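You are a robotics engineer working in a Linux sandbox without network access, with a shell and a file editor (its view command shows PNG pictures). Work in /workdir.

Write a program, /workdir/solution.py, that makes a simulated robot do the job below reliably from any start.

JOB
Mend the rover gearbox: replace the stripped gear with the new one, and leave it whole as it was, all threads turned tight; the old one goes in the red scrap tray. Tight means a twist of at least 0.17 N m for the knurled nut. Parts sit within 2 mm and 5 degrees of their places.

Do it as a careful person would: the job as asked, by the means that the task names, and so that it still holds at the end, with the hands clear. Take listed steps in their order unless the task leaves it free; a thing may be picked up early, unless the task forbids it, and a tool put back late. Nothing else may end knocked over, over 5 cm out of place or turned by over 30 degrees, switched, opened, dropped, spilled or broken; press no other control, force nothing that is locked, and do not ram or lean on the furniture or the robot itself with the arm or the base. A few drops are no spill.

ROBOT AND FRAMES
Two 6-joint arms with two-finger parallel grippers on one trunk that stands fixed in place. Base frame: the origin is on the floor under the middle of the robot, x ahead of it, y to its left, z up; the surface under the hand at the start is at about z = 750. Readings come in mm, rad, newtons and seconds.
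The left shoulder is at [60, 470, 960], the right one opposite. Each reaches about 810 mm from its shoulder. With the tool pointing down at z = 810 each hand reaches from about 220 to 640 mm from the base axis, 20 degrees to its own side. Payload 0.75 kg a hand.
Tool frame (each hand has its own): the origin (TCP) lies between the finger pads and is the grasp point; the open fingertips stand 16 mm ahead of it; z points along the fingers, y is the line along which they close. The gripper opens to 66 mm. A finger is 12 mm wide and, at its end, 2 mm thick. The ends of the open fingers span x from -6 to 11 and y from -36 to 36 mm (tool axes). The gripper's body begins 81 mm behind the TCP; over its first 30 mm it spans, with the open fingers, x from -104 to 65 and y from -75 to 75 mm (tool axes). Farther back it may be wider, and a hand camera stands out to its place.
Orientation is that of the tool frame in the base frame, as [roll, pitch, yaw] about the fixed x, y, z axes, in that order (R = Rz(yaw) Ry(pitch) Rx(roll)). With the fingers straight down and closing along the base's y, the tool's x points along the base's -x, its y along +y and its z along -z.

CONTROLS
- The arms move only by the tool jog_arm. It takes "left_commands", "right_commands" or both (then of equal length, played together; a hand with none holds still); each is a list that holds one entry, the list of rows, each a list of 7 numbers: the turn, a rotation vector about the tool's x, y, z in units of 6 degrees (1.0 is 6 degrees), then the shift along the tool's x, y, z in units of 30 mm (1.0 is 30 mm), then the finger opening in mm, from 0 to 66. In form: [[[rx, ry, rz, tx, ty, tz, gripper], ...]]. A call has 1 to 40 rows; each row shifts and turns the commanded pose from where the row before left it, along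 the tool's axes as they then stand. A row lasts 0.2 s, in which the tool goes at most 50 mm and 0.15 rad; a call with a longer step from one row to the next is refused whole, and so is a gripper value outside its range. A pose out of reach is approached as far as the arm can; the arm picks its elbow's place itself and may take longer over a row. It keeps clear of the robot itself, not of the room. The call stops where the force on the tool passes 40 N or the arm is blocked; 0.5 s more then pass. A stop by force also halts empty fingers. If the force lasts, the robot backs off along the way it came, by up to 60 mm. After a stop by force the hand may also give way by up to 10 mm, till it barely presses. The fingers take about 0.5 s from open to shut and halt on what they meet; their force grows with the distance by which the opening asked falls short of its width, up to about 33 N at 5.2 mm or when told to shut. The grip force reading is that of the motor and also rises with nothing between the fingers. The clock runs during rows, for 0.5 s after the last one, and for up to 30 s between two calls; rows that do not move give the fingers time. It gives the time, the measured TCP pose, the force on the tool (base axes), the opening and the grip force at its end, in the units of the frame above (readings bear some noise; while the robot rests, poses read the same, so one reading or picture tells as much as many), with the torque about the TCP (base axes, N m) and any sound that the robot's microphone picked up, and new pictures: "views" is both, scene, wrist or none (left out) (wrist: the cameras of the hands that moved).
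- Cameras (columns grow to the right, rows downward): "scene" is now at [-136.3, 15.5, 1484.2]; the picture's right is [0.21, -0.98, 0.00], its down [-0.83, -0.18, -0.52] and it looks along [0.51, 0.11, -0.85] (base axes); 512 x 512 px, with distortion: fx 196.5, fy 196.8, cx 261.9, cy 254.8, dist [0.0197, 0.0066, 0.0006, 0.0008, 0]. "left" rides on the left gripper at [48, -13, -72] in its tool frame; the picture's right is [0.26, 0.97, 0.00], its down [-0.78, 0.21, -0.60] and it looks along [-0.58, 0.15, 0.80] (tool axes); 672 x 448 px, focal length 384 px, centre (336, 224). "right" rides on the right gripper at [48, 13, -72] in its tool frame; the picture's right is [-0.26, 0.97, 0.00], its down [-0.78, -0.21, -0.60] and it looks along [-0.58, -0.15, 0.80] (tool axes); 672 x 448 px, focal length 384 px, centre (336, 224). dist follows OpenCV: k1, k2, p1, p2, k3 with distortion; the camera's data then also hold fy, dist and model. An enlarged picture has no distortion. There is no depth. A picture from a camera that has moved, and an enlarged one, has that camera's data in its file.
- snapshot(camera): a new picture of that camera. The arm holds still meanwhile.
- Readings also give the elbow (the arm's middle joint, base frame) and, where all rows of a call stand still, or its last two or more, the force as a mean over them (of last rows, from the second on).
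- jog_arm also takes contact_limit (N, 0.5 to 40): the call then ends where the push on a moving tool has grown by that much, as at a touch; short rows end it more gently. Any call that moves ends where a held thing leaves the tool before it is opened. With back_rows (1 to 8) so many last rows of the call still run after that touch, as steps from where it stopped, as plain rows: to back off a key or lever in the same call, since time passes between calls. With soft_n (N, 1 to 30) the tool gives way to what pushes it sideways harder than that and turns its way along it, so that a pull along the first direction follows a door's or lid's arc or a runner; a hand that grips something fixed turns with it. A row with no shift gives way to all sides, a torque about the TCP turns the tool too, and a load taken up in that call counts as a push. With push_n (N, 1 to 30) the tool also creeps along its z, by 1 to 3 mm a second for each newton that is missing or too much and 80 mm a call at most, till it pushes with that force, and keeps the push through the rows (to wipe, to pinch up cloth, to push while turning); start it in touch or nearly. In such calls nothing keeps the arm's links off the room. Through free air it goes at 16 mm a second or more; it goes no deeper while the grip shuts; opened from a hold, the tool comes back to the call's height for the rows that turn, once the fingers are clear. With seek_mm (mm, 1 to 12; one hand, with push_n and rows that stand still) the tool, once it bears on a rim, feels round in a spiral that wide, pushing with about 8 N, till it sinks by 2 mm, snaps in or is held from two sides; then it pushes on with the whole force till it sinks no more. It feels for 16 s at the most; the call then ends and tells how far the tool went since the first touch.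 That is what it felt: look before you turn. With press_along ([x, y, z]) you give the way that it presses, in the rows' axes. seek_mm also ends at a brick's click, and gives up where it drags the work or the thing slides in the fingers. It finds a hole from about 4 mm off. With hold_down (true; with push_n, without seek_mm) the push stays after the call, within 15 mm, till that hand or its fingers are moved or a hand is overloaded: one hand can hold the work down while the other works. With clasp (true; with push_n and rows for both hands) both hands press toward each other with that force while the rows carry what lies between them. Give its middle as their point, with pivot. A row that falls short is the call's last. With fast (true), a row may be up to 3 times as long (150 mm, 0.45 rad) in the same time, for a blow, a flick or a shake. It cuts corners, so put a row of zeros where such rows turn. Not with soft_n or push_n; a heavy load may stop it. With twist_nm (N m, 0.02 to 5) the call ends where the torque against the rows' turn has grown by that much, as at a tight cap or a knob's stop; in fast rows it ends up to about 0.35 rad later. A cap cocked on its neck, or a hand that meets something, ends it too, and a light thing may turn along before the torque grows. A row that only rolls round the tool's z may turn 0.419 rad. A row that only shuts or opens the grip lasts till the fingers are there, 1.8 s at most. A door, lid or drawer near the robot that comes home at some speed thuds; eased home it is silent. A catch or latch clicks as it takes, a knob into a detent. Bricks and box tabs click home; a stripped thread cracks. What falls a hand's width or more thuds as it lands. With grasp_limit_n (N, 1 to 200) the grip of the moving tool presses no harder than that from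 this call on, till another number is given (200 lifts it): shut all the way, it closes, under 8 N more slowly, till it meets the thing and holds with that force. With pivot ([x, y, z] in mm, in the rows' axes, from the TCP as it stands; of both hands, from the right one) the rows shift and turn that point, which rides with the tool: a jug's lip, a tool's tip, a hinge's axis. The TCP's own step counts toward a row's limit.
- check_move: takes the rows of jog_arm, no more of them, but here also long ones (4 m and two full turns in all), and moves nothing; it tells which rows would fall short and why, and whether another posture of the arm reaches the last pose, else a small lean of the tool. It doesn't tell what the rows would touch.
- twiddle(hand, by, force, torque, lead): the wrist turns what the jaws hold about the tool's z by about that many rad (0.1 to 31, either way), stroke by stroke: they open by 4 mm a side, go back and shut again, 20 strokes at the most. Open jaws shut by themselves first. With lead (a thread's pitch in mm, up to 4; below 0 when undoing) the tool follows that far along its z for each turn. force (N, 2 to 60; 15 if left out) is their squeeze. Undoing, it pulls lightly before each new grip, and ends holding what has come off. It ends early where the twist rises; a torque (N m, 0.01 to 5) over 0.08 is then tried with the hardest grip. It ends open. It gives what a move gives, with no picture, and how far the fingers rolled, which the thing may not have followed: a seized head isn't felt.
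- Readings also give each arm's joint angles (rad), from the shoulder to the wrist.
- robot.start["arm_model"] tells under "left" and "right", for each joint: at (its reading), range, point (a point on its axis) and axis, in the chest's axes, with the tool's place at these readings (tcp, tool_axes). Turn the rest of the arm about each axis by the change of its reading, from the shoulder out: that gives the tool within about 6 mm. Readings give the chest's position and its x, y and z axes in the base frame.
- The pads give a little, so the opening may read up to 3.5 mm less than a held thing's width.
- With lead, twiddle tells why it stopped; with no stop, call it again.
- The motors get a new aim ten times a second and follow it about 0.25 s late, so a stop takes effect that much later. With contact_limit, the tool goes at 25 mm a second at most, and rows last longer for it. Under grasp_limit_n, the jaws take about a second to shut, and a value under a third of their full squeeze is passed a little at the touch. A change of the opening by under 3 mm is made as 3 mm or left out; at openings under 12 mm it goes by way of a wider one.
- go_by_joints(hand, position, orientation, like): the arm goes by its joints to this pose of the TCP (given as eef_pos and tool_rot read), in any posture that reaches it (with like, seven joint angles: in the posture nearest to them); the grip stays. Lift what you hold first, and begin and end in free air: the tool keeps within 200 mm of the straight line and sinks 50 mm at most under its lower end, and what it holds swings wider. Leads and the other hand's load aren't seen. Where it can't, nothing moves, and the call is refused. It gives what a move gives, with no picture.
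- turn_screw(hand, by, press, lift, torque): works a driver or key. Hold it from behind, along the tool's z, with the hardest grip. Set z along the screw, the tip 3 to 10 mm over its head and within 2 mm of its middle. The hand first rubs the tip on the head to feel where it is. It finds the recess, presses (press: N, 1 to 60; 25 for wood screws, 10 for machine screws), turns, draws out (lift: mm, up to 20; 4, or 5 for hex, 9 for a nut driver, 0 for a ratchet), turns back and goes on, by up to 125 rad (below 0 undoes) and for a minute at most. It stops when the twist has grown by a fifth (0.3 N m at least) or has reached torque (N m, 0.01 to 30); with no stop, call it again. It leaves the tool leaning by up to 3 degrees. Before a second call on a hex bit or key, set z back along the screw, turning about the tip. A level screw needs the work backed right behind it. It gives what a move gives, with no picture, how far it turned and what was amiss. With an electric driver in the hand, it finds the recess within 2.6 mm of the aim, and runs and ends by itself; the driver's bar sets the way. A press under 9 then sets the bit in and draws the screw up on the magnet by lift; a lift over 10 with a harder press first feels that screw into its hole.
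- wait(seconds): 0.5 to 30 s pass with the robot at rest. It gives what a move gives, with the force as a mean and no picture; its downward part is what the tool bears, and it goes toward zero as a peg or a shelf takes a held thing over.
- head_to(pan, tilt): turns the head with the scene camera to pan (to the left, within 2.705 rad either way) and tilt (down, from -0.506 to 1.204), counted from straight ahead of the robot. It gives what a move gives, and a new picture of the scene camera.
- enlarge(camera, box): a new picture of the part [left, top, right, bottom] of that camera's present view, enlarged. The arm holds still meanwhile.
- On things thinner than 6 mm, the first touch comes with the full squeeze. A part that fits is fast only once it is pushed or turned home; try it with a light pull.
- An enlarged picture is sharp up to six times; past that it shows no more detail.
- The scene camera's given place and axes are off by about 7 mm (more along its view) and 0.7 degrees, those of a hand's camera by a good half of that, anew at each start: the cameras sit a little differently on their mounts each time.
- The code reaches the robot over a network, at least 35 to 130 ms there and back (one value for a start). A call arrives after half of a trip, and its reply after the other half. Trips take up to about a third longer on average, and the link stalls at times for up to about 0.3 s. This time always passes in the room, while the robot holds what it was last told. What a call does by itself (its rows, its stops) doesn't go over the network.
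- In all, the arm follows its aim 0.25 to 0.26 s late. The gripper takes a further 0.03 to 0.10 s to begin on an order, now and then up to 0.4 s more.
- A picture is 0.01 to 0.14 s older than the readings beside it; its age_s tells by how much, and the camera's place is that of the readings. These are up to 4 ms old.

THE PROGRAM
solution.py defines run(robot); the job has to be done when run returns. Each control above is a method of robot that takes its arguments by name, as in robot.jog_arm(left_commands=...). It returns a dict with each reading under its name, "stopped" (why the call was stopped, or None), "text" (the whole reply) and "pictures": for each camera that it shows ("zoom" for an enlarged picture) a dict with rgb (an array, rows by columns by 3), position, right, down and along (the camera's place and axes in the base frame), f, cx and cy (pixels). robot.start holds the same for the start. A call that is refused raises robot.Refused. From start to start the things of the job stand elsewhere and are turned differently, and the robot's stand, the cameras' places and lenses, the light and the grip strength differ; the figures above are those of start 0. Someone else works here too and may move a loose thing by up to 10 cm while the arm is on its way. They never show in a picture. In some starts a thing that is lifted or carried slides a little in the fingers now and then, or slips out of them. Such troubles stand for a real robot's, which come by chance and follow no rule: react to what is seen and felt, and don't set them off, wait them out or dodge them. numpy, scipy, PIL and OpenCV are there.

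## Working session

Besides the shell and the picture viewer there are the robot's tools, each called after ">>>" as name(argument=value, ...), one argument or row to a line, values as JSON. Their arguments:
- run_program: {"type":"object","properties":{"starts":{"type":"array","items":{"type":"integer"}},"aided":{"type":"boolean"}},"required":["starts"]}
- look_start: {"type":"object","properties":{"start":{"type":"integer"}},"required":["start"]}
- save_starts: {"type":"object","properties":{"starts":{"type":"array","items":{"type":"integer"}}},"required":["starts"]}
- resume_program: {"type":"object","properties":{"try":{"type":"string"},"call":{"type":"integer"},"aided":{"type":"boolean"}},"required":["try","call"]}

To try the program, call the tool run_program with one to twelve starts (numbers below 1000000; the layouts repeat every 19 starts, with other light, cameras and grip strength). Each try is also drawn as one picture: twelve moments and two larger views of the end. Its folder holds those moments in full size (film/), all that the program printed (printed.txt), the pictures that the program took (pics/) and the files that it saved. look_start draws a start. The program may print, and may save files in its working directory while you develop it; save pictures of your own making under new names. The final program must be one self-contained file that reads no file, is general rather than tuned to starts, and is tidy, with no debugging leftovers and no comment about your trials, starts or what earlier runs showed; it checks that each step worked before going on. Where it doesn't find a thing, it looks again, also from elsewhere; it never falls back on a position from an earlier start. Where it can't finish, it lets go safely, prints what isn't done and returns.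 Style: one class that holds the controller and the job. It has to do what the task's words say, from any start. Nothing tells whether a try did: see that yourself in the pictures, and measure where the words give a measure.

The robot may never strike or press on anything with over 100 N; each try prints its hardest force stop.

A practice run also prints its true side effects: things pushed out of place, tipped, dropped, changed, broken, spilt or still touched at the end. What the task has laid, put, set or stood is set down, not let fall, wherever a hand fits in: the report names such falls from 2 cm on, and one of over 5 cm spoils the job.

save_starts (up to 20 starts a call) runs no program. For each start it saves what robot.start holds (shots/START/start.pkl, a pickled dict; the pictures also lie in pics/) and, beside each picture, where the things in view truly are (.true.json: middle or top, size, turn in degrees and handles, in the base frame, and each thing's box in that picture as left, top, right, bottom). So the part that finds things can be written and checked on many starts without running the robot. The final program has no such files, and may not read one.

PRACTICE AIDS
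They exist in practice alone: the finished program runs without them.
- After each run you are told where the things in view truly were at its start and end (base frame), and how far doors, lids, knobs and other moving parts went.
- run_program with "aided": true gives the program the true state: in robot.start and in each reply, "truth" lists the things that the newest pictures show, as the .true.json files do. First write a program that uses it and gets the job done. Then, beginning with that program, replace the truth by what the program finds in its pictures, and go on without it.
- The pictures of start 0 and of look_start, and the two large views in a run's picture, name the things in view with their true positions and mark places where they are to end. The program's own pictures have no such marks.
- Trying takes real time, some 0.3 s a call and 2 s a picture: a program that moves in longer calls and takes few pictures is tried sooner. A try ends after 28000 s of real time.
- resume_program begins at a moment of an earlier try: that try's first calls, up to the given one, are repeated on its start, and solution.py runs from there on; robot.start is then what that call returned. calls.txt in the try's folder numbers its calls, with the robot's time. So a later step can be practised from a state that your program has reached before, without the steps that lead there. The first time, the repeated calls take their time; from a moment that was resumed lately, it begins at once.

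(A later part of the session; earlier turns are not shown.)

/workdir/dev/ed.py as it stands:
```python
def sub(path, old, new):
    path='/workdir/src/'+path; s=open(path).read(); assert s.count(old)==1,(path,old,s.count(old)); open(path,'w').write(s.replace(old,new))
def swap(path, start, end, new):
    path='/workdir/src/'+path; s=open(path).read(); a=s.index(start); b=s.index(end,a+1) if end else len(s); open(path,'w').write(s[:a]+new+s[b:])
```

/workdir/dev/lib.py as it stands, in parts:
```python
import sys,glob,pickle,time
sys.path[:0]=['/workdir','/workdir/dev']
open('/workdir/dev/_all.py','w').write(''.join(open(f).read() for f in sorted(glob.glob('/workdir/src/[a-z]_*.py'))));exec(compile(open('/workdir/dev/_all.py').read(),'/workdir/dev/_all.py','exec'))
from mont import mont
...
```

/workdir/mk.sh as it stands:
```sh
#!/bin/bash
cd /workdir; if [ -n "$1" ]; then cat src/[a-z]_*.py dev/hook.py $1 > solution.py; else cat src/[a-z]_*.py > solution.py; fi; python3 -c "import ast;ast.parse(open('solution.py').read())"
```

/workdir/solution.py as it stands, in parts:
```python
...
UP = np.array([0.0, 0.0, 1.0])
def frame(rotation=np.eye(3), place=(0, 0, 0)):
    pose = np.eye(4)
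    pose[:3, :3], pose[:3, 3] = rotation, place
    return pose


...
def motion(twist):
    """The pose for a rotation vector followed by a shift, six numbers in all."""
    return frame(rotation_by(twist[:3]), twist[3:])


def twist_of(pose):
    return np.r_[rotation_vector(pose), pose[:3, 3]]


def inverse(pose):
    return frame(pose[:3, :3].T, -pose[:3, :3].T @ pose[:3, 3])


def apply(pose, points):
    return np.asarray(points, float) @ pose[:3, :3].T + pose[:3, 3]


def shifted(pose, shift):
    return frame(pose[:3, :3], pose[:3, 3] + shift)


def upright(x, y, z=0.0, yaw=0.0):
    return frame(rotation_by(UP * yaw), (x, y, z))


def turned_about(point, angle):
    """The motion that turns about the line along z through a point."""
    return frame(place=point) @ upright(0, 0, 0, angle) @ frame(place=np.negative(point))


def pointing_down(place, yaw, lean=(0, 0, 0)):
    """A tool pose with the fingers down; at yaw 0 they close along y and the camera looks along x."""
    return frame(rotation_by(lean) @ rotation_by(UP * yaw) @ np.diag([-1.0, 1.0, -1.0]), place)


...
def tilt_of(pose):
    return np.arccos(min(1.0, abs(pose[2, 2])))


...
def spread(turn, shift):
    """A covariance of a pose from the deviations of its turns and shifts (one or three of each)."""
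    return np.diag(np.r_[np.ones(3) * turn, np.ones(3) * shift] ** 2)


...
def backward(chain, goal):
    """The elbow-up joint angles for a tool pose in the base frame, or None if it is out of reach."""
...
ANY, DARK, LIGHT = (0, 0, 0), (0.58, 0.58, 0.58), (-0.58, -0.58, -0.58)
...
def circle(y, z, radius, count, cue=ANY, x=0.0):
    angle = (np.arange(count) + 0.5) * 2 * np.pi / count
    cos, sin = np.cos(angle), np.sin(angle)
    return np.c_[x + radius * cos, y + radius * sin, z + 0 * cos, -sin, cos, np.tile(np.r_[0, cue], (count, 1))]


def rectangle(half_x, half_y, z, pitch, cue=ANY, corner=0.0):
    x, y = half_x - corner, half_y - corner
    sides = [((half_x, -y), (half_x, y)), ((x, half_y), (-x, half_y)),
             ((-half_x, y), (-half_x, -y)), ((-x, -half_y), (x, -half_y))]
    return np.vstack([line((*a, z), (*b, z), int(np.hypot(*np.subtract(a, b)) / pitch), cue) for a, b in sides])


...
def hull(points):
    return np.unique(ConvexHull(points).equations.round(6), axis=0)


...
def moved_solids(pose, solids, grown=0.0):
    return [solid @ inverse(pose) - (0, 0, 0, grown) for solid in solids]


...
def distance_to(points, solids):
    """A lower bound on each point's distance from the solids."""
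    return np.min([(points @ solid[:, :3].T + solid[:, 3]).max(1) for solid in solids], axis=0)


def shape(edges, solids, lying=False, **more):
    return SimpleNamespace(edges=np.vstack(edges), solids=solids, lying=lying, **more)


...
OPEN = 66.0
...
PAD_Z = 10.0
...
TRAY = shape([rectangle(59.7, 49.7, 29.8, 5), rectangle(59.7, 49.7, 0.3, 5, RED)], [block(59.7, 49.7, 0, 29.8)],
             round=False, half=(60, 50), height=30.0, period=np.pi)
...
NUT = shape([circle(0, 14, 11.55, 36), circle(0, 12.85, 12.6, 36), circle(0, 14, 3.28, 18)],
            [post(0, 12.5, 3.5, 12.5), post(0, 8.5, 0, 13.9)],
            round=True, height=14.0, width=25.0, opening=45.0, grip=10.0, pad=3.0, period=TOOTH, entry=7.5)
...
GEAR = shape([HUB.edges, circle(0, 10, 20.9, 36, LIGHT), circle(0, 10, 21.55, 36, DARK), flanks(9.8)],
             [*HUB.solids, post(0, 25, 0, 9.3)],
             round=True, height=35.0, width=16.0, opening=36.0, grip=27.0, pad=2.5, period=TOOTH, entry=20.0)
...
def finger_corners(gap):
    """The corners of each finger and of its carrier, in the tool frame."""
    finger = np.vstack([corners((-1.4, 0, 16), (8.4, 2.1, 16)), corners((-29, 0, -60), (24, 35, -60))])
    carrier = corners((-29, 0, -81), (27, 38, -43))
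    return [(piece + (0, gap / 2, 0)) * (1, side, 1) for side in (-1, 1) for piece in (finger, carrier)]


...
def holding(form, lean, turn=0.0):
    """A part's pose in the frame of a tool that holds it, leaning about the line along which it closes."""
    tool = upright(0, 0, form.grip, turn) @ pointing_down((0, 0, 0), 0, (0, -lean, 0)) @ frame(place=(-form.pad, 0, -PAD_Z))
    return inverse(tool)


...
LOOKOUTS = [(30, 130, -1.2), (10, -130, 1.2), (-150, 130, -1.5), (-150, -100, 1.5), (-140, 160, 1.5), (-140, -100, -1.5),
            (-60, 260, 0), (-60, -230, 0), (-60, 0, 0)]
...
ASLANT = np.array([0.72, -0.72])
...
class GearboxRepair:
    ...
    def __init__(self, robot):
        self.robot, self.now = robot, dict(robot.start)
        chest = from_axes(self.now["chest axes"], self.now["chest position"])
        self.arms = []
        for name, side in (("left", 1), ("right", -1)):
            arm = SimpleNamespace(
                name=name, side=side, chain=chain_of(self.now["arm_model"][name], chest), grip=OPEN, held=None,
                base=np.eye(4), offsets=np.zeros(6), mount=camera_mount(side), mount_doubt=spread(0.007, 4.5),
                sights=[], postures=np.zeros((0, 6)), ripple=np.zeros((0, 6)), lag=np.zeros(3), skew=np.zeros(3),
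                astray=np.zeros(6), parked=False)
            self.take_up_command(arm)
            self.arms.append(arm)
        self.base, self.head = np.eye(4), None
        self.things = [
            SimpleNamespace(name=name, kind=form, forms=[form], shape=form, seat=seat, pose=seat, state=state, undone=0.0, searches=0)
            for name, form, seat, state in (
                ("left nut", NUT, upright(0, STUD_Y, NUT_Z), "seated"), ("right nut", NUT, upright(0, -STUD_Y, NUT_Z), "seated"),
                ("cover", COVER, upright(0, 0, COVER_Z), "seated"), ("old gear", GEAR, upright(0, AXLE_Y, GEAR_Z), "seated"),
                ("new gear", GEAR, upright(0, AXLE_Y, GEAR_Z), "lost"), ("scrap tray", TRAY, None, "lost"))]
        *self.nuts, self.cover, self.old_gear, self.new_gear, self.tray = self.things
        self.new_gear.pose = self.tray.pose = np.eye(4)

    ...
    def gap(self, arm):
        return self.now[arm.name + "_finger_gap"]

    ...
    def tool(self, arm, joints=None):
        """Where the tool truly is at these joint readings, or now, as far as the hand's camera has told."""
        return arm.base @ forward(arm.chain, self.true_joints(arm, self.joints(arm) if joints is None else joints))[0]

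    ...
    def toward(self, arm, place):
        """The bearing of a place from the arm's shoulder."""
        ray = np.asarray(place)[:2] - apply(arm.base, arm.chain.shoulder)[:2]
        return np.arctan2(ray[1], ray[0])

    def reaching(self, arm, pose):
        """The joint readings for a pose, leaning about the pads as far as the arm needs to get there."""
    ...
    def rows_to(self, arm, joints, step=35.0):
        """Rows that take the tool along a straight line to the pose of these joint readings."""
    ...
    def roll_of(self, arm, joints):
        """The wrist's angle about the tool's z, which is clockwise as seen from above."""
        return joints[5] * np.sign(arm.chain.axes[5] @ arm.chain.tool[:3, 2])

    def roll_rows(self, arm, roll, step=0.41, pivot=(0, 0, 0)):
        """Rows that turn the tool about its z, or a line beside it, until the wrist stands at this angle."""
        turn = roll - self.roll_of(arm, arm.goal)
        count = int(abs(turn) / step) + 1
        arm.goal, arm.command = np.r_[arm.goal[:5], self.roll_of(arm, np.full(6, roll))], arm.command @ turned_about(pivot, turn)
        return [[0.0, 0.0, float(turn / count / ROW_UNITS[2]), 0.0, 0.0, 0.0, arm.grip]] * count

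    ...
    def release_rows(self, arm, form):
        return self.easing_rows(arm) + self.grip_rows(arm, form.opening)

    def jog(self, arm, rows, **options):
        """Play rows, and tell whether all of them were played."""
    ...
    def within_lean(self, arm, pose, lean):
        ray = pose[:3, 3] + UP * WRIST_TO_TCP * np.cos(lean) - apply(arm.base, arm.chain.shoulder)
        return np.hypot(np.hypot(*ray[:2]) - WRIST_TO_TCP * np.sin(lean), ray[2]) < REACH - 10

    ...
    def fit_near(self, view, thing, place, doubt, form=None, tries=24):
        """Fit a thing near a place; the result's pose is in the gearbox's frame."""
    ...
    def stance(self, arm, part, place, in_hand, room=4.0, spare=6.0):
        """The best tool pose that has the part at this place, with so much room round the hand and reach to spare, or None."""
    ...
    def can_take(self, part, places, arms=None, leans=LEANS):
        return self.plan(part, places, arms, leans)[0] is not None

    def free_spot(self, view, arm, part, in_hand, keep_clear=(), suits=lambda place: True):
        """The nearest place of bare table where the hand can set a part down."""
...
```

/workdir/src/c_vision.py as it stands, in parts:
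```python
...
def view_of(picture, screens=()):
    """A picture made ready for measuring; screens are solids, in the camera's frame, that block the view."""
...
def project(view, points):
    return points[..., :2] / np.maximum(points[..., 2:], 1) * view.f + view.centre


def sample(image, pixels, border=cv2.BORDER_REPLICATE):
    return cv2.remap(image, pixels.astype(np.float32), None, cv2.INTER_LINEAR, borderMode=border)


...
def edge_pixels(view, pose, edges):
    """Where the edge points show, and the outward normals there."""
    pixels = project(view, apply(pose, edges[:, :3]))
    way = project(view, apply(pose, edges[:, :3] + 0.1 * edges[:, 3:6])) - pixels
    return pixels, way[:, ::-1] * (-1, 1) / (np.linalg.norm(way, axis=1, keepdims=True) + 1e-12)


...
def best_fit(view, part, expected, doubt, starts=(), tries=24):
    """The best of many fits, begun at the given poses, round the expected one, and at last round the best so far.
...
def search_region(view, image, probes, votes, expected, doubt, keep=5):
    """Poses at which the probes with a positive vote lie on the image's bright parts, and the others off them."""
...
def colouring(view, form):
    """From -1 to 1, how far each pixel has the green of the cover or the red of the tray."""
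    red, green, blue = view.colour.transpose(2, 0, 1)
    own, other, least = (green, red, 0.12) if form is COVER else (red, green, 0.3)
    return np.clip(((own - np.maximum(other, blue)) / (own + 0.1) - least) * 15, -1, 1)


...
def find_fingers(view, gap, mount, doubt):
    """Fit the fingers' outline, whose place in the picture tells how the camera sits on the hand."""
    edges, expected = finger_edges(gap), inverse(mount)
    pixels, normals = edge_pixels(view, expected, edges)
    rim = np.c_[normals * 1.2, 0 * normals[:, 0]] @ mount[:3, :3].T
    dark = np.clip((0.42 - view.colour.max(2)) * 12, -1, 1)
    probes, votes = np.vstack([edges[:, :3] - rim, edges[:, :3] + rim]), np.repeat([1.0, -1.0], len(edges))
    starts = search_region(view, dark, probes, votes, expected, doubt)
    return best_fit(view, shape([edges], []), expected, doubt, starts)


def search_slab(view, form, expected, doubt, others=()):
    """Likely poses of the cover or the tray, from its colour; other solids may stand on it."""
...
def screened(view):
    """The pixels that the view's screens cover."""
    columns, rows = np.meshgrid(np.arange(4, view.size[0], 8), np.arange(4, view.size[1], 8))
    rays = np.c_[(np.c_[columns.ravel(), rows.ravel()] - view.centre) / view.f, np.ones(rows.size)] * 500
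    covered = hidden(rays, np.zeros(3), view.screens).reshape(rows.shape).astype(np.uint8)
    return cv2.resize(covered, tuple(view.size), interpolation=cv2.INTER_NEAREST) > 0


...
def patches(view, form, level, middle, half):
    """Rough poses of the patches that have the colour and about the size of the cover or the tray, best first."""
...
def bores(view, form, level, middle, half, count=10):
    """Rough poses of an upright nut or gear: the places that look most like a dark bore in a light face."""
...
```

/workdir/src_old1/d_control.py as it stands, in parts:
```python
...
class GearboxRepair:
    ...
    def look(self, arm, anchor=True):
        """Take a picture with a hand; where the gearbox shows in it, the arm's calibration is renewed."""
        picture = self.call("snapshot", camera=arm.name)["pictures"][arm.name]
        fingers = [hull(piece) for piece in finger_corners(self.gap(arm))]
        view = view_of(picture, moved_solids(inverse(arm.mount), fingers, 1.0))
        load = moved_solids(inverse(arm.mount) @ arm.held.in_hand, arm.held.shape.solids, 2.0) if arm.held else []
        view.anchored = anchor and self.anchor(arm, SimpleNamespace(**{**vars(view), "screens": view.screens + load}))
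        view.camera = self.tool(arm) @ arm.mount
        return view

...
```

View /workdir/runs/003_start0/pics/003_zoom.png

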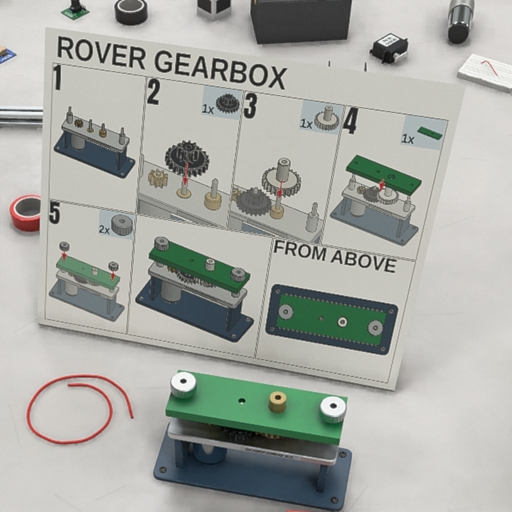

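View /workdir/runs/003_start0/pics/004_zoom.png

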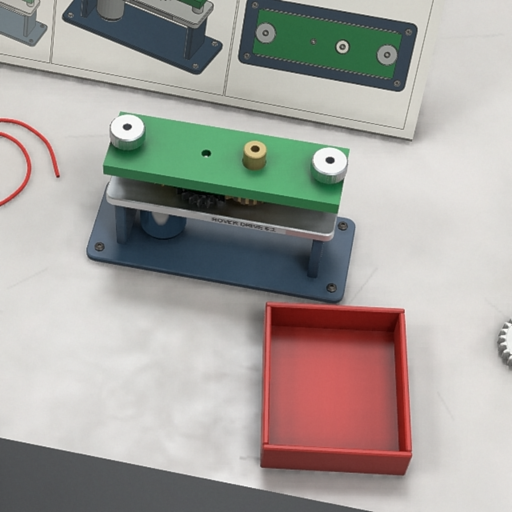

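```bash
cd /workdir; awk 'length>120{print FILENAME":"FNR":"$0}' src/*.py | sed 's/^src\/\(.\)_[a-z]*\.py/\1/'
```

```text
b:95:                 height=np.ptp(heights), width=form.width, opening=OPEN, grip=pads[2] - heights.min(), pad=3.0, entry=0.0,
b:107:    [rectangle(40.05, 100.15, 1.0, 6, DARK, 10), rectangle(28.1, 84.1, 65.2, 6, ANY, 8), rectangle(28.1, 84.1, 59, 6, ANY, 8),
b:109:    + [circle(y, z, radius, count) for y in (STUD_Y, -STUD_Y) for z, radius, count in ((89.2, 6.2, 16), (106.5, 2.2, 10))],
b:115:TRAY_WALLS = [hull(corners(low, (60, 50, 30)) * (side, side, 1)) for low in ((55, -50, 0), (-60, 45, 0)) for side in (-1, 1)]
b:170:    tool = upright(0, 0, form.grip, turn) @ pointing_down((0, 0, 0), 0, (0, -lean, 0)) @ frame(place=(-form.pad, 0, -PAD_Z))
c:13:        size=np.array(rgb.shape[1::-1]), camera=from_axes([picture["right"], picture["down"], picture["along"]], picture["position"]))
c:62:            return SimpleNamespace(pose=expected, support=0.0, share=0.0, evidence=0.0, merit=-np.inf, information=0 * doubt)
c:76:            pose = pose @ motion(np.linalg.solve(information + stiffness, slopes.T @ (weights * misses) - stiffness @ strayed))
c:79:                           evidence=weights.sum() - showing / 4, merit=weights.sum() - strayed @ stiffness @ strayed / 2)
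c:95:        fits += [fit_edges(view, part, middle @ motion(twist * narrowing), expected, doubt) for twist in [np.zeros(6), *scatter(near, tries)]]
c:106:        values = sample(cv2.GaussianBlur(image, (0, 0), blur), project(view, apply(expected, turned)), cv2.BORDER_CONSTANT)
c:131:    """Whether a tipped part with this pose in the camera's frame is dark in the middle of the end that faces the camera."""
c:133:    points = apply(back if back[:3, 2] @ back[:3, 3] > 0 else front, np.vstack([np.zeros(3), circle(0, 0, 5.7, 12)[:, :3]]))
c:152:    top = np.array([(a, b, z) for a in np.linspace(3 - x, x - 3, int(x / 5)) for b in np.linspace(3 - y, y - 3, int(y / 4.5))])
c:156:    return search_region(view, colouring(view, form) * ~screened(view), probes, np.where(coloured, 1.0, -1.0), expected, doubt)
c:170:    places = np.dstack([*np.meshgrid(middle[0] + ticks, middle[1] + ticks, indexing="ij"), np.full((len(ticks),) * 2, height)])
c:205:    edginess = cv2.cornerMinEigenVal(cv2.GaussianBlur(plan, (0, 0), 0.8), 7) * cv2.erode(free.astype(np.uint8), np.ones((11, 11)))
d:5:LOOKOUTS = [(30, 130, -1.2), (10, -130, 1.2), (-150, 130, -1.5), (-150, -100, 1.5), (-140, 160, 1.5), (-140, -100, -1.5),
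d:41:            SimpleNamespace(name=name, kind=form, forms=[form], shape=form, seat=seat, pose=seat, state=state, undone=0.0, searches=0)
d:43:                ("left nut", NUT, upright(0, STUD_Y, NUT_Z), "seated"), ("right nut", NUT, upright(0, -STUD_Y, NUT_Z), "seated"),
d:44:                ("cover", COVER, upright(0, 0, COVER_Z), "seated"), ("old gear", GEAR, upright(0, AXLE_Y, GEAR_Z), "seated"),
d:127:        arm.goal, arm.command = np.r_[arm.goal[:5], self.roll_of(arm, np.full(6, roll))], arm.command @ turned_about(pivot, turn)
d:167:        """Rise straight up from where the tool is, and tell how far it got. The command first takes up the joints' slack."""
d:190:            rows = [row for detour in (BACK_OFF, BACK_OFF + ASIDE, BACK_OFF) for row in self.rows_to(arm, joints + detour)]
d:228:            arm.parked = self.jog(arm, self.rows_to(arm, backward(arm.chain, pointing_down((280, 420 * arm.side, 1010), 0))))
d:253:            state = np.r_[arm.offsets, arm.base[:3, 3] - self.base[:3, 3], twist_of(inverse(arm.seen_mount) @ arm.mount),
d:262:            arm.offsets, arm.base, arm.mount = state[:6], shifted(self.base, state[6:9]), arm.seen_mount @ motion(state[9:15])
d:310:            self.jog(arm, self.rows_to(arm, backward(arm.chain, pointing_down(np.multiply(place, (1, arm.side, 1)), 0))))
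e:22:        view = view_of(picture, moved_solids(inverse(arm.mount), [hull(piece) for piece in finger_corners(self.gap(arm))], 1.0))
e:33:        expected, pads = inverse(arm.mount) @ part.in_hand, inverse(part.in_hand) @ frame(place=(part.shape.pad, 0, PAD_Z))
e:49:        return SimpleNamespace(**{**vars(view), "screens": view.screens + moved_solids(inverse(view.camera), solids, 0.3)})
e:56:        fit = best_fit(view, form, expected, doubt, () if form.round else search_slab(view, form, expected, doubt), tries)
e:76:                fits += [self.fit_lying(view, thing, place, form) for place in lumps(view, form, middle, 350) if not level]
e:78:            places = bores(view, form, level, middle, 350) if form.round else patches(view, form, level, middle, 400)[:3]
e:88:        fits = [self.fit_near(view, thing, place @ upright(0, 0, 0, yaw) @ middle, doubt, form) for yaw in np.arange(0, 6.2, np.pi / 6)]
e:94:        """Take the best fit for the pose of a loose thing, and tell whether there was one. In doubt it stands upright."""
e:104:        fit = self.fit_near(view, thing, thing.pose, spread((0.008, 0.008, 0.1), (4, 4, 3)), tries=200 if thing.shape.lying else 24)
e:110:        fits = [self.fit_near(view, part, shifted(part.seat, UP * rise), doubt) for rise in np.arange(0, part.shape.entry + 3, 5)]
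e:119:        for arm in sorted(self.arms, key=lambda each: np.linalg.norm(apply(self.base, each.chain.shoulder)[:2] - (x, y))):
e:120:            if len(arm.sights) > 1 and not any(each.held for each in self.arms if each is not arm) and self.within_lean(arm, pose, 0.45):
e:127:        """Look for a thing on its pins if it was last seen there, then with the head, and then with the hands all round."""
e:139:        for lookout in [(place[0, 3] - 45 * np.cos(yaw), place[1, 3] - 45 * np.sin(yaw), yaw) for place in likely] + LOOKOUTS:
e:169:        """The best tool pose that has the part at this place, with so much room round the hand and reach to spare, or None."""
e:201:        for pose, form in [(thing.pose, thing.shape) for thing in self.things if thing.state == "loose" and thing is not part] + list(keep_clear):
e:202:            room = np.minimum(room, distance_to(places.reshape(-1, 3), moved_solids(pose, form.solids)).reshape(room.shape) - 10)
e:210:                if room[k] > 32 and places[k, 0] < 60 and self.stance(arm, part, place, in_hand, 10) is not None and suits(place):
e:222:            fit = self.fit_near(view, part, part.pose, spread((tilt, tilt, 0.1 if part.shape is GEAR else 0.01), (1, 1, rise)))
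e:282:        """Give a part that has tipped over a quarter turn: the hand takes it leaning one way and sets it down leaning the other."""
e:287:        place = self.free_spot(view, arm, part, part.in_hand, suits=lambda place: self.can_take(part, [place], leans=ASLANT))
e:363:        joints = self.reaching(arm, upright(*place[:3, 3] + UP * 4, self.toward(arm, place[:3, 3])) @ inverse(holding(NUT, 0)))
e:364:        return shifted(self.tool(arm, joints), -UP * 4) @ turned_about((NUT.pad, 0, 0), roll - self.roll_of(arm, joints))
e:368:        arms = [arm for arm in self.arms if len(arm.sights) > 1 and self.within_lean(arm, shifted(nut.seat, UP * 25), 0.3)]
e:374:        """Take a fresh grip on a nut that is on its stud, with the wrist at this angle and the fingertips clear of the cover."""
e:382:        self.jog(arm, self.release_rows(arm, NUT) + self.rows_to(arm, np.r_[clear[:5], arm.goal[5]]) + self.roll_rows(arm, roll))
e:425:            if tilt_of(nut.in_hand) > 0.1 or np.linalg.norm(apply(nut.in_hand, (0, 0, NUT.grip)) - (NUT.pad, 0, PAD_Z)) > 4:
e:511:        return gear.state == "loose" and (np.abs((inverse(self.tray.pose) @ gear.pose)[:2, 3]) < np.subtract(TRAY.half, 15)).all()
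```

```bash
cd /workdir; ./mk.sh; cp solution.py /tmp/before.py; cat > /tmp/p.py <<'EOF'
import sys,glob; sys.path.insert(0,'/workdir/dev')
F={f[13]:f for f in glob.glob('/workdir/src/[a-z]_*.py')}
L={k:open(f).read().split('\n') for k,f in F.items()}
def br(k,n,before,indent=None):
    """break line n before this text; indent = column of continuation, or a text whose end gives it"""
    l=L[k][n-1]; assert l.count(before)>=1,(k,n,before); i=l.rindex(before)
    if indent is None:
        st=[]
        for p,c in enumerate(l[:i]):
            if c in '([{': st.append(p)
            elif c in ')]}' and st: st.pop()
        indent=st[-1]+1 if st else len(l)-len(l.lstrip())
    L[k][n-1]=l[:i].rstrip()+'\n'+' '*indent+l[i:]
def put(k,n,text):
    l=L[k][n-1]; ind=' '*(len(l)-len(l.lstrip())); L[k][n-1]='\n'.join(ind+x for x in text.split('\n'))
put('b',95,'height=np.ptp(heights), width=form.width, opening=OPEN, grip=pads[2] - heights.min(), pad=3.0,')
put('b',96,'entry=0.0, '+L['b'][95].strip())
put('b',107,'[rectangle(40.05, 100.15, 1.0, 6, DARK, 10),\n rectangle(28.1, 84.1, 65.2, 6, ANY, 8), rectangle(28.1, 84.1, 59, 6, ANY, 8),')
br('b',109,'for z, radius'); br('b',115,'for low in')
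put('b',170,'pads = upright(0, 0, form.grip, turn) @ pointing_down((0, 0, 0), 0, (0, -lean, 0))')
put('b',171,'return inverse(pads @ frame(place=(-form.pad, 0, -PAD_Z)))')
br('c',13,'camera=from_axes'); br('c',62,'information=0')
put('c',76,'correction = np.linalg.solve(information + stiffness, slopes.T @ (weights * misses) - stiffness @ strayed)\npose = pose @ motion(correction)')
put('c',79,'evidence=weights.sum() - showing / 4,\nmerit=weights.sum() - strayed @ stiffness @ strayed / 2)')
br('c',95,'for twist in')
put('c',106,'pixels = project(view, apply(expected, turned))\nvalues = sample(cv2.GaussianBlur(image, (0, 0), blur), pixels, cv2.BORDER_CONSTANT)')
put('c',131,'"""Whether a tipped part with this pose in the camera\'s frame is dark in the middle of its nearer end."""')
put('c',133,'end = back if back[:3, 2] @ back[:3, 3] > 0 else front\npoints = apply(end, np.vstack([np.zeros(3), circle(0, 0, 5.7, 12)[:, :3]]))')
br('c',152,'for b in')
put('c',156,'votes = np.where(coloured, 1.0, -1.0)\nreturn search_region(view, colouring(view, form) * ~screened(view), probes, votes, expected, doubt)')
br('c',170,'np.full')
put('c',205,'free = cv2.erode(free.astype(np.uint8), np.ones((11, 11)))\nedginess = cv2.cornerMinEigenVal(cv2.GaussianBlur(plan, (0, 0), 0.8), 7) * free')
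put('d',5,'LOOKOUTS = [(30, 130, -1.2), (10, -130, 1.2), (-150, 130, -1.5), (-150, -100, 1.5), (-140, 160, 1.5),')
put('d',6,'(-140, -100, -1.5), '+L['d'][5].strip())
br('d',41,'undone='); br('d',43,'("right nut"'); br('d',44,'("old gear"'); br('d',45,'("scrap tray"')
put('d',127,'arm.goal = np.r_[arm.goal[:5], self.roll_of(arm, np.full(6, roll))]\narm.command = arm.command @ turned_about(pivot, turn)')
put('d',167,'"""Take up the joints\' slack, rise straight up from where the tool is, and tell how far it got."""')
br('d',190,'for row in')
put('d',228,'joints = backward(arm.chain, pointing_down((280, 420 * arm.side, 1010), 0))\narm.parked = self.jog(arm, self.rows_to(arm, joints))')
br('d',253,'twist_of(')
put('d',262,'arm.offsets, arm.base = state[:6], shifted(self.base, state[6:9])\narm.mount = arm.seen_mount @ motion(state[9:15])')
put('d',310,'joints = backward(arm.chain, pointing_down(np.multiply(place, (1, arm.side, 1)), 0))\nself.jog(arm, self.rows_to(arm, joints))')
put('e',22,'fingers = [hull(piece) for piece in finger_corners(self.gap(arm))]\nview = view_of(picture, moved_solids(inverse(arm.mount), fingers, 1.0))')
put('e',33,'expected = inverse(arm.mount) @ part.in_hand\npads = inverse(part.in_hand) @ frame(place=(part.shape.pad, 0, PAD_Z))')
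put('e',49,'screens = view.screens + moved_solids(inverse(view.camera), solids, 0.3)\nreturn SimpleNamespace(**{**vars(view), "screens": screens})')
put('e',56,'starts = () if form.round else search_slab(view, form, expected, doubt)\nfit = best_fit(view, form, expected, doubt, starts, tries)')
br('e',76,'for place in')
put('e',78,'places = (bores(view, form, level, middle, 350) if form.round\n          else patches(view, form, level, middle, 400)[:3])')
br('e',88,'for yaw in')
put('e',94,'"""Take the best fit as a loose thing\'s pose, upright if in doubt, and tell whether there was one."""')
put('e',104,'doubt = spread((0.008, 0.008, 0.1), (4, 4, 3))\nfit = self.fit_near(view, thing, thing.pose, doubt, tries=200 if thing.shape.lying else 24)')
br('e',110,'for rise in')
put('e',119,'distances = {arm.name: np.linalg.norm(apply(self.base, arm.chain.shoulder)[:2] - (x, y)) for arm in self.arms}\nfor arm in sorted(self.arms, key=lambda each: distances[each.name]):')
put('e',120,'other_is_empty = not any(each.held for each in self.arms if each is not arm)\nif len(arm.sights) > 1 and other_is_empty and self.within_lean(arm, pose, 0.45):')
put('e',127,'"""Look for a thing on its pins if it was last seen there, then with the head, then with the hands."""')
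put('e',139,'likely = [(place[0, 3] - 45 * np.cos(yaw), place[1, 3] - 45 * np.sin(yaw), yaw) for place in likely]\nfor lookout in likely + LOOKOUTS:')
put('e',169,'"""The best tool pose that has the part at this place, with so much room and reach to spare, or None."""')
put('e',201,'others = [(thing.pose, thing.shape) for thing in self.things if thing.state == "loose" and thing is not part]\nfor pose, form in others + list(keep_clear):')
put('e',202,'distance = distance_to(places.reshape(-1, 3), moved_solids(pose, form.solids))\nroom = np.minimum(room, distance.reshape(room.shape) - 10)')
put('e',210,'roomy = room[k] > 32 and places[k, 0] < 60\nif roomy and self.stance(arm, part, place, in_hand, 10) is not None and suits(place):')
put('e',222,'doubt = spread((tilt, tilt, 0.1 if part.shape is GEAR else 0.01), (1, 1, rise))\nfit = self.fit_near(view, part, part.pose, doubt)')
put('e',282,'"""Give a tipped part a quarter turn: the hand takes it leaning one way and sets it down leaning the other."""')
put('e',287,'place = self.free_spot(view, arm, part, part.in_hand, [], lambda at: self.can_take(part, [at], leans=ASLANT))')
put('e',363,'above = upright(*place[:3, 3] + UP * 4, self.toward(arm, place[:3, 3]))\njoints = self.reaching(arm, above @ inverse(holding(NUT, 0)))')
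put('e',364,'turn = turned_about((NUT.pad, 0, 0), roll - self.roll_of(arm, joints))\nreturn shifted(self.tool(arm, joints), -UP * 4) @ turn')
br('e',368,'if len(')
put('e',374,'"""Grip a nut on its stud afresh, with the wrist at this angle and the fingertips clear of the cover."""')
put('e',382,'rows = self.release_rows(arm, NUT) + self.rows_to(arm, np.r_[clear[:5], arm.goal[5]])\nself.jog(arm, rows + self.roll_rows(arm, roll))')
put('e',425,'off_centre = np.linalg.norm(apply(nut.in_hand, (0, 0, NUT.grip)) - (NUT.pad, 0, PAD_Z))\nif tilt_of(nut.in_hand) > 0.1 or off_centre > 4:')
put('e',511,'off_centre = np.abs((inverse(self.tray.pose) @ gear.pose)[:2, 3])\nreturn gear.state == "loose" and (off_centre < np.subtract(TRAY.half, 15)).all()')
for k,f in F.items(): open(f,'w').write('\n'.join(L[k]))
from ed import *
sub('c_vision.py','    pixels, normals = edge_pixels(view, expected, edges)\n    rim','    _, normals = edge_pixels(view, expected, edges)\n    rim')
EOF
python3 /tmp/p.py; ./mk.sh; awk 'length>120{print FILENAME":"FNR":"$0}' src/*.py; python3 - <<'EOF'
import ast,difflib
a,b=[ast.unparse(ast.parse(open(f).read())).split('\n') for f in ('/tmp/before.py','/workdir/solution.py')]
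print('\n'.join(l[:200] for l in difflib.unified_diff(a,b,n=0,lineterm='') if not l.startswith('@@') and '"""' not in l))
EOF
wc -l solution.py
```

```text
--- 
+++ 
-    tool = upright(0, 0, form.grip, turn) @ pointing_down((0, 0, 0), 0, (0, -lean, 0)) @ frame(place=(-form.pad, 0, -PAD_Z))
-    return inverse(tool)
+    pads = upright(0, 0, form.grip, turn) @ pointing_down((0, 0, 0), 0, (0, -lean, 0))
+    return inverse(pads @ frame(place=(-form.pad, 0, -PAD_Z)))
-            pose = pose @ motion(np.linalg.solve(information + stiffness, slopes.T @ (weights * misses) - stiffness @ strayed))
+            correction = np.linalg.solve(information + stiffness, slopes.T @ (weights * misses) - stiffness @ strayed)
+            pose = pose @ motion(correction)
-        values = sample(cv2.GaussianBlur(image, (0, 0), blur), project(view, apply(expected, turned)), cv2.BORDER_CONSTANT)
+        pixels = project(view, apply(expected, turned))
+        values = sample(cv2.GaussianBlur(image, (0, 0), blur), pixels, cv2.BORDER_CONSTANT)
-    points = apply(back if back[:3, 2] @ back[:3, 3] > 0 else front, np.vstack([np.zeros(3), circle(0, 0, 5.7, 12)[:, :3]]))
+    end = back if back[:3, 2] @ back[:3, 3] > 0 else front
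+    points = apply(end, np.vstack([np.zeros(3), circle(0, 0, 5.7, 12)[:, :3]]))
-    pixels, normals = edge_pixels(view, expected, edges)
+    _, normals = edge_pixels(view, expected, edges)
-    return search_region(view, colouring(view, form) * ~screened(view), probes, np.where(coloured, 1.0, -1.0), expected, doubt)
+    votes = np.where(coloured, 1.0, -1.0)
+    return search_region(view, colouring(view, form) * ~screened(view), probes, votes, expected, doubt)
-    edginess = cv2.cornerMinEigenVal(cv2.GaussianBlur(plan, (0, 0), 0.8), 7) * cv2.erode(free.astype(np.uint8), np.ones((11, 11)))
+    free = cv2.erode(free.astype(np.uint8), np.ones((11, 11)))
+    edginess = cv2.cornerMinEigenVal(cv2.GaussianBlur(plan, (0, 0), 0.8), 7) * free
-        arm.goal, arm.command = (np.r_[arm.goal[:5], self.roll_of(arm, np.full(6, roll))], arm.command @ turned_about(pivot, turn))
+        arm.goal = np.r_[arm.goal[:5], self.roll_of(arm, np.full(6, roll))]
+        arm.command = arm.command @ turned_about(pivot, turn)
-            arm.parked = self.jog(arm, self.rows_to(arm, backward(arm.chain, pointing_down((280, 420 * arm.side, 1010), 0))))
+            joints = backward(arm.chain, pointing_down((280, 420 * arm.side, 1010), 0))
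+            arm.parked = self.jog(arm, self.rows_to(arm, joints))
-            arm.offsets, arm.base, arm.mount = (state[:6], shifted(self.base, state[6:9]), arm.seen_mount @ motion(state[9:15]))
+            arm.offsets, arm.base = (state[:6], shifted(self.base, state[6:9]))
+            arm.mount = arm.seen_mount @ motion(state[9:15])
-            self.jog(arm, self.rows_to(arm, backward(arm.chain, pointing_down(np.multiply(place, (1, arm.side, 1)), 0))))
+            joints = backward(arm.chain, pointing_down(np.multiply(place, (1, arm.side, 1)), 0))
+            self.jog(arm, self.rows_to(arm, joints))
-        view = view_of(picture, moved_solids(inverse(arm.mount), [hull(piece) for piece in finger_corners(self.gap(arm))], 1.0))
+        fingers = [hull(piece) for piece in finger_corners(self.gap(arm))]
+        view = view_of(picture, moved_solids(inverse(arm.mount), fingers, 1.0))
-        expected, pads = (inverse(arm.mount) @ part.in_hand, inverse(part.in_hand) @ frame(place=(part.shape.pad, 0, PAD_Z)))
+        expected = inverse(arm.mount) @ part.in_hand
+        pads = inverse(part.in_hand) @ frame(place=(part.shape.pad, 0, PAD_Z))
-        return SimpleNamespace(**{**vars(view), 'screens': view.screens + moved_solids(inverse(view.camera), solids, 0.3)})
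+        screens = view.screens + moved_solids(inverse(view.camera), solids, 0.3)
+        return SimpleNamespace(**{**vars(view), 'screens': screens})
-        fit = best_fit(view, form, expected, doubt, () if form.round else search_slab(view, form, expected, doubt), tries)
+        starts = () if form.round else search_slab(view, form, expected, doubt)
+        fit = best_fit(view, form, expected, doubt, starts, tries)
-        fit = self.fit_near(view, thing, thing.pose, spread((0.008, 0.008, 0.1), (4, 4, 3)), tries=200 if thing.shape.lying else 24)
+        doubt = spread((0.008, 0.008, 0.1), (4, 4, 3))
+        fit = self.fit_near(view, thing, thing.pose, doubt, tries=200 if thing.shape.lying else 24)
-        for arm in sorted(self.arms, key=lambda each: np.linalg.norm(apply(self.base, each.chain.shoulder)[:2] - (x, y))):
-            if len(arm.sights) > 1 and (not any((each.held for each in self.arms if each is not arm))) and self.within_lean(arm, pose, 0.45):
+        distances = {arm.name: np.linalg.norm(apply(self.base, arm.chain.shoulder)[:2] - (x, y)) for arm in self.arms}
+        for arm in sorted(self.arms, key=lambda each: distances[each.name]):
+            other_is_empty = not any((each.held for each in self.arms if each is not arm))
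+            if len(arm.sights) > 1 and other_is_empty and self.within_lean(arm, pose, 0.45):
-        for lookout in [(place[0, 3] - 45 * np.cos(yaw), place[1, 3] - 45 * np.sin(yaw), yaw) for place in likely] + LOOKOUTS:
+        likely = [(place[0, 3] - 45 * np.cos(yaw), place[1, 3] - 45 * np.sin(yaw), yaw) for place in likely]
+        for lookout in likely + LOOKOUTS:
-        for pose, form in [(thing.pose, thing.shape) for thing in self.things if thing.state == 'loose' and thing is not part] + list(keep_clear):
-            room = np.minimum(room, distance_to(places.reshape(-1, 3), moved_solids(pose, form.solids)).reshape(room.shape) - 10)
+        others = [(thing.pose, thing.shape) for thing in self.things if thing.state == 'loose' and thing is not part]
+        for pose, form in others + list(keep_clear):
+            distance = distance_to(places.reshape(-1, 3), moved_solids(pose, form.solids))
+            room = np.minimum(room, distance.reshape(room.shape) - 10)
-                if room[k] > 32 and places[k, 0] < 60 and (self.stance(arm, part, place, in_hand, 10) is not None) and suits(place):
+                roomy = room[k] > 32 and places[k, 0] < 60
+                if roomy and self.stance(arm, part, place, in_hand, 10) is not None and suits(place):
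-            fit = self.fit_near(view, part, part.pose, spread((tilt, tilt, 0.1 if part.shape is GEAR else 0.01), (1, 1, rise)))
+            doubt = spread((tilt, tilt, 0.1 if part.shape is GEAR else 0.01), (1, 1, rise))
+            fit = self.fit_near(view, part, part.pose, doubt)
-        place = self.free_spot(view, arm, part, part.in_hand, suits=lambda place: self.can_take(part, [place], leans=ASLANT))
+        place = self.free_spot(view, arm, part, part.in_hand, [], lambda at: self.can_take(part, [at], leans=ASLANT))
-        joints = self.reaching(arm, upright(*place[:3, 3] + UP * 4, self.toward(arm, place[:3, 3])) @ inverse(holding(NUT, 0)))
-        return shifted(self.tool(arm, joints), -UP * 4) @ turned_about((NUT.pad, 0, 0), roll - self.roll_of(arm, joints))
+        above = upright(*place[:3, 3] + UP * 4, self.toward(arm, place[:3, 3]))
+        joints = self.reaching(arm, above @ inverse(holding(NUT, 0)))
+        turn = turned_about((NUT.pad, 0, 0), roll - self.roll_of(arm, joints))
+        return shifted(self.tool(arm, joints), -UP * 4) @ turn
-        self.jog(arm, self.release_rows(arm, NUT) + self.rows_to(arm, np.r_[clear[:5], arm.goal[5]]) + self.roll_rows(arm, roll))
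+        rows = self.release_rows(arm, NUT) + self.rows_to(arm, np.r_[clear[:5], arm.goal[5]])
+        self.jog(arm, rows + self.roll_rows(arm, roll))
-            if tilt_of(nut.in_hand) > 0.1 or np.linalg.norm(apply(nut.in_hand, (0, 0, NUT.grip)) - (NUT.pad, 0, PAD_Z)) > 4:
+            off_centre = np.linalg.norm(apply(nut.in_hand, (0, 0, NUT.grip)) - (NUT.pad, 0, PAD_Z))
+            if tilt_of(nut.in_hand) > 0.1 or off_centre > 4:
-        return gear.state == 'loose' and (np.abs((inverse(self.tray.pose) @ gear.pose)[:2, 3]) < np.subtract(TRAY.half, 15)).all()
+        off_centre = np.abs((inverse(self.tray.pose) @ gear.pose)[:2, 3])
+        return gear.state == 'loose' and (off_centre < np.subtract(TRAY.half, 15)).all()
1561 solution.py
```

```bash
cd /workdir; ./mk.sh; cp solution.py final_v1.py; grep -nE "open\(|pickle|truth|log\(" solution.py
```

```text
528:            misfit = np.abs(np.log((np.roll(sides, turn) + 1) / 2.1 / form.half)).sum()
```

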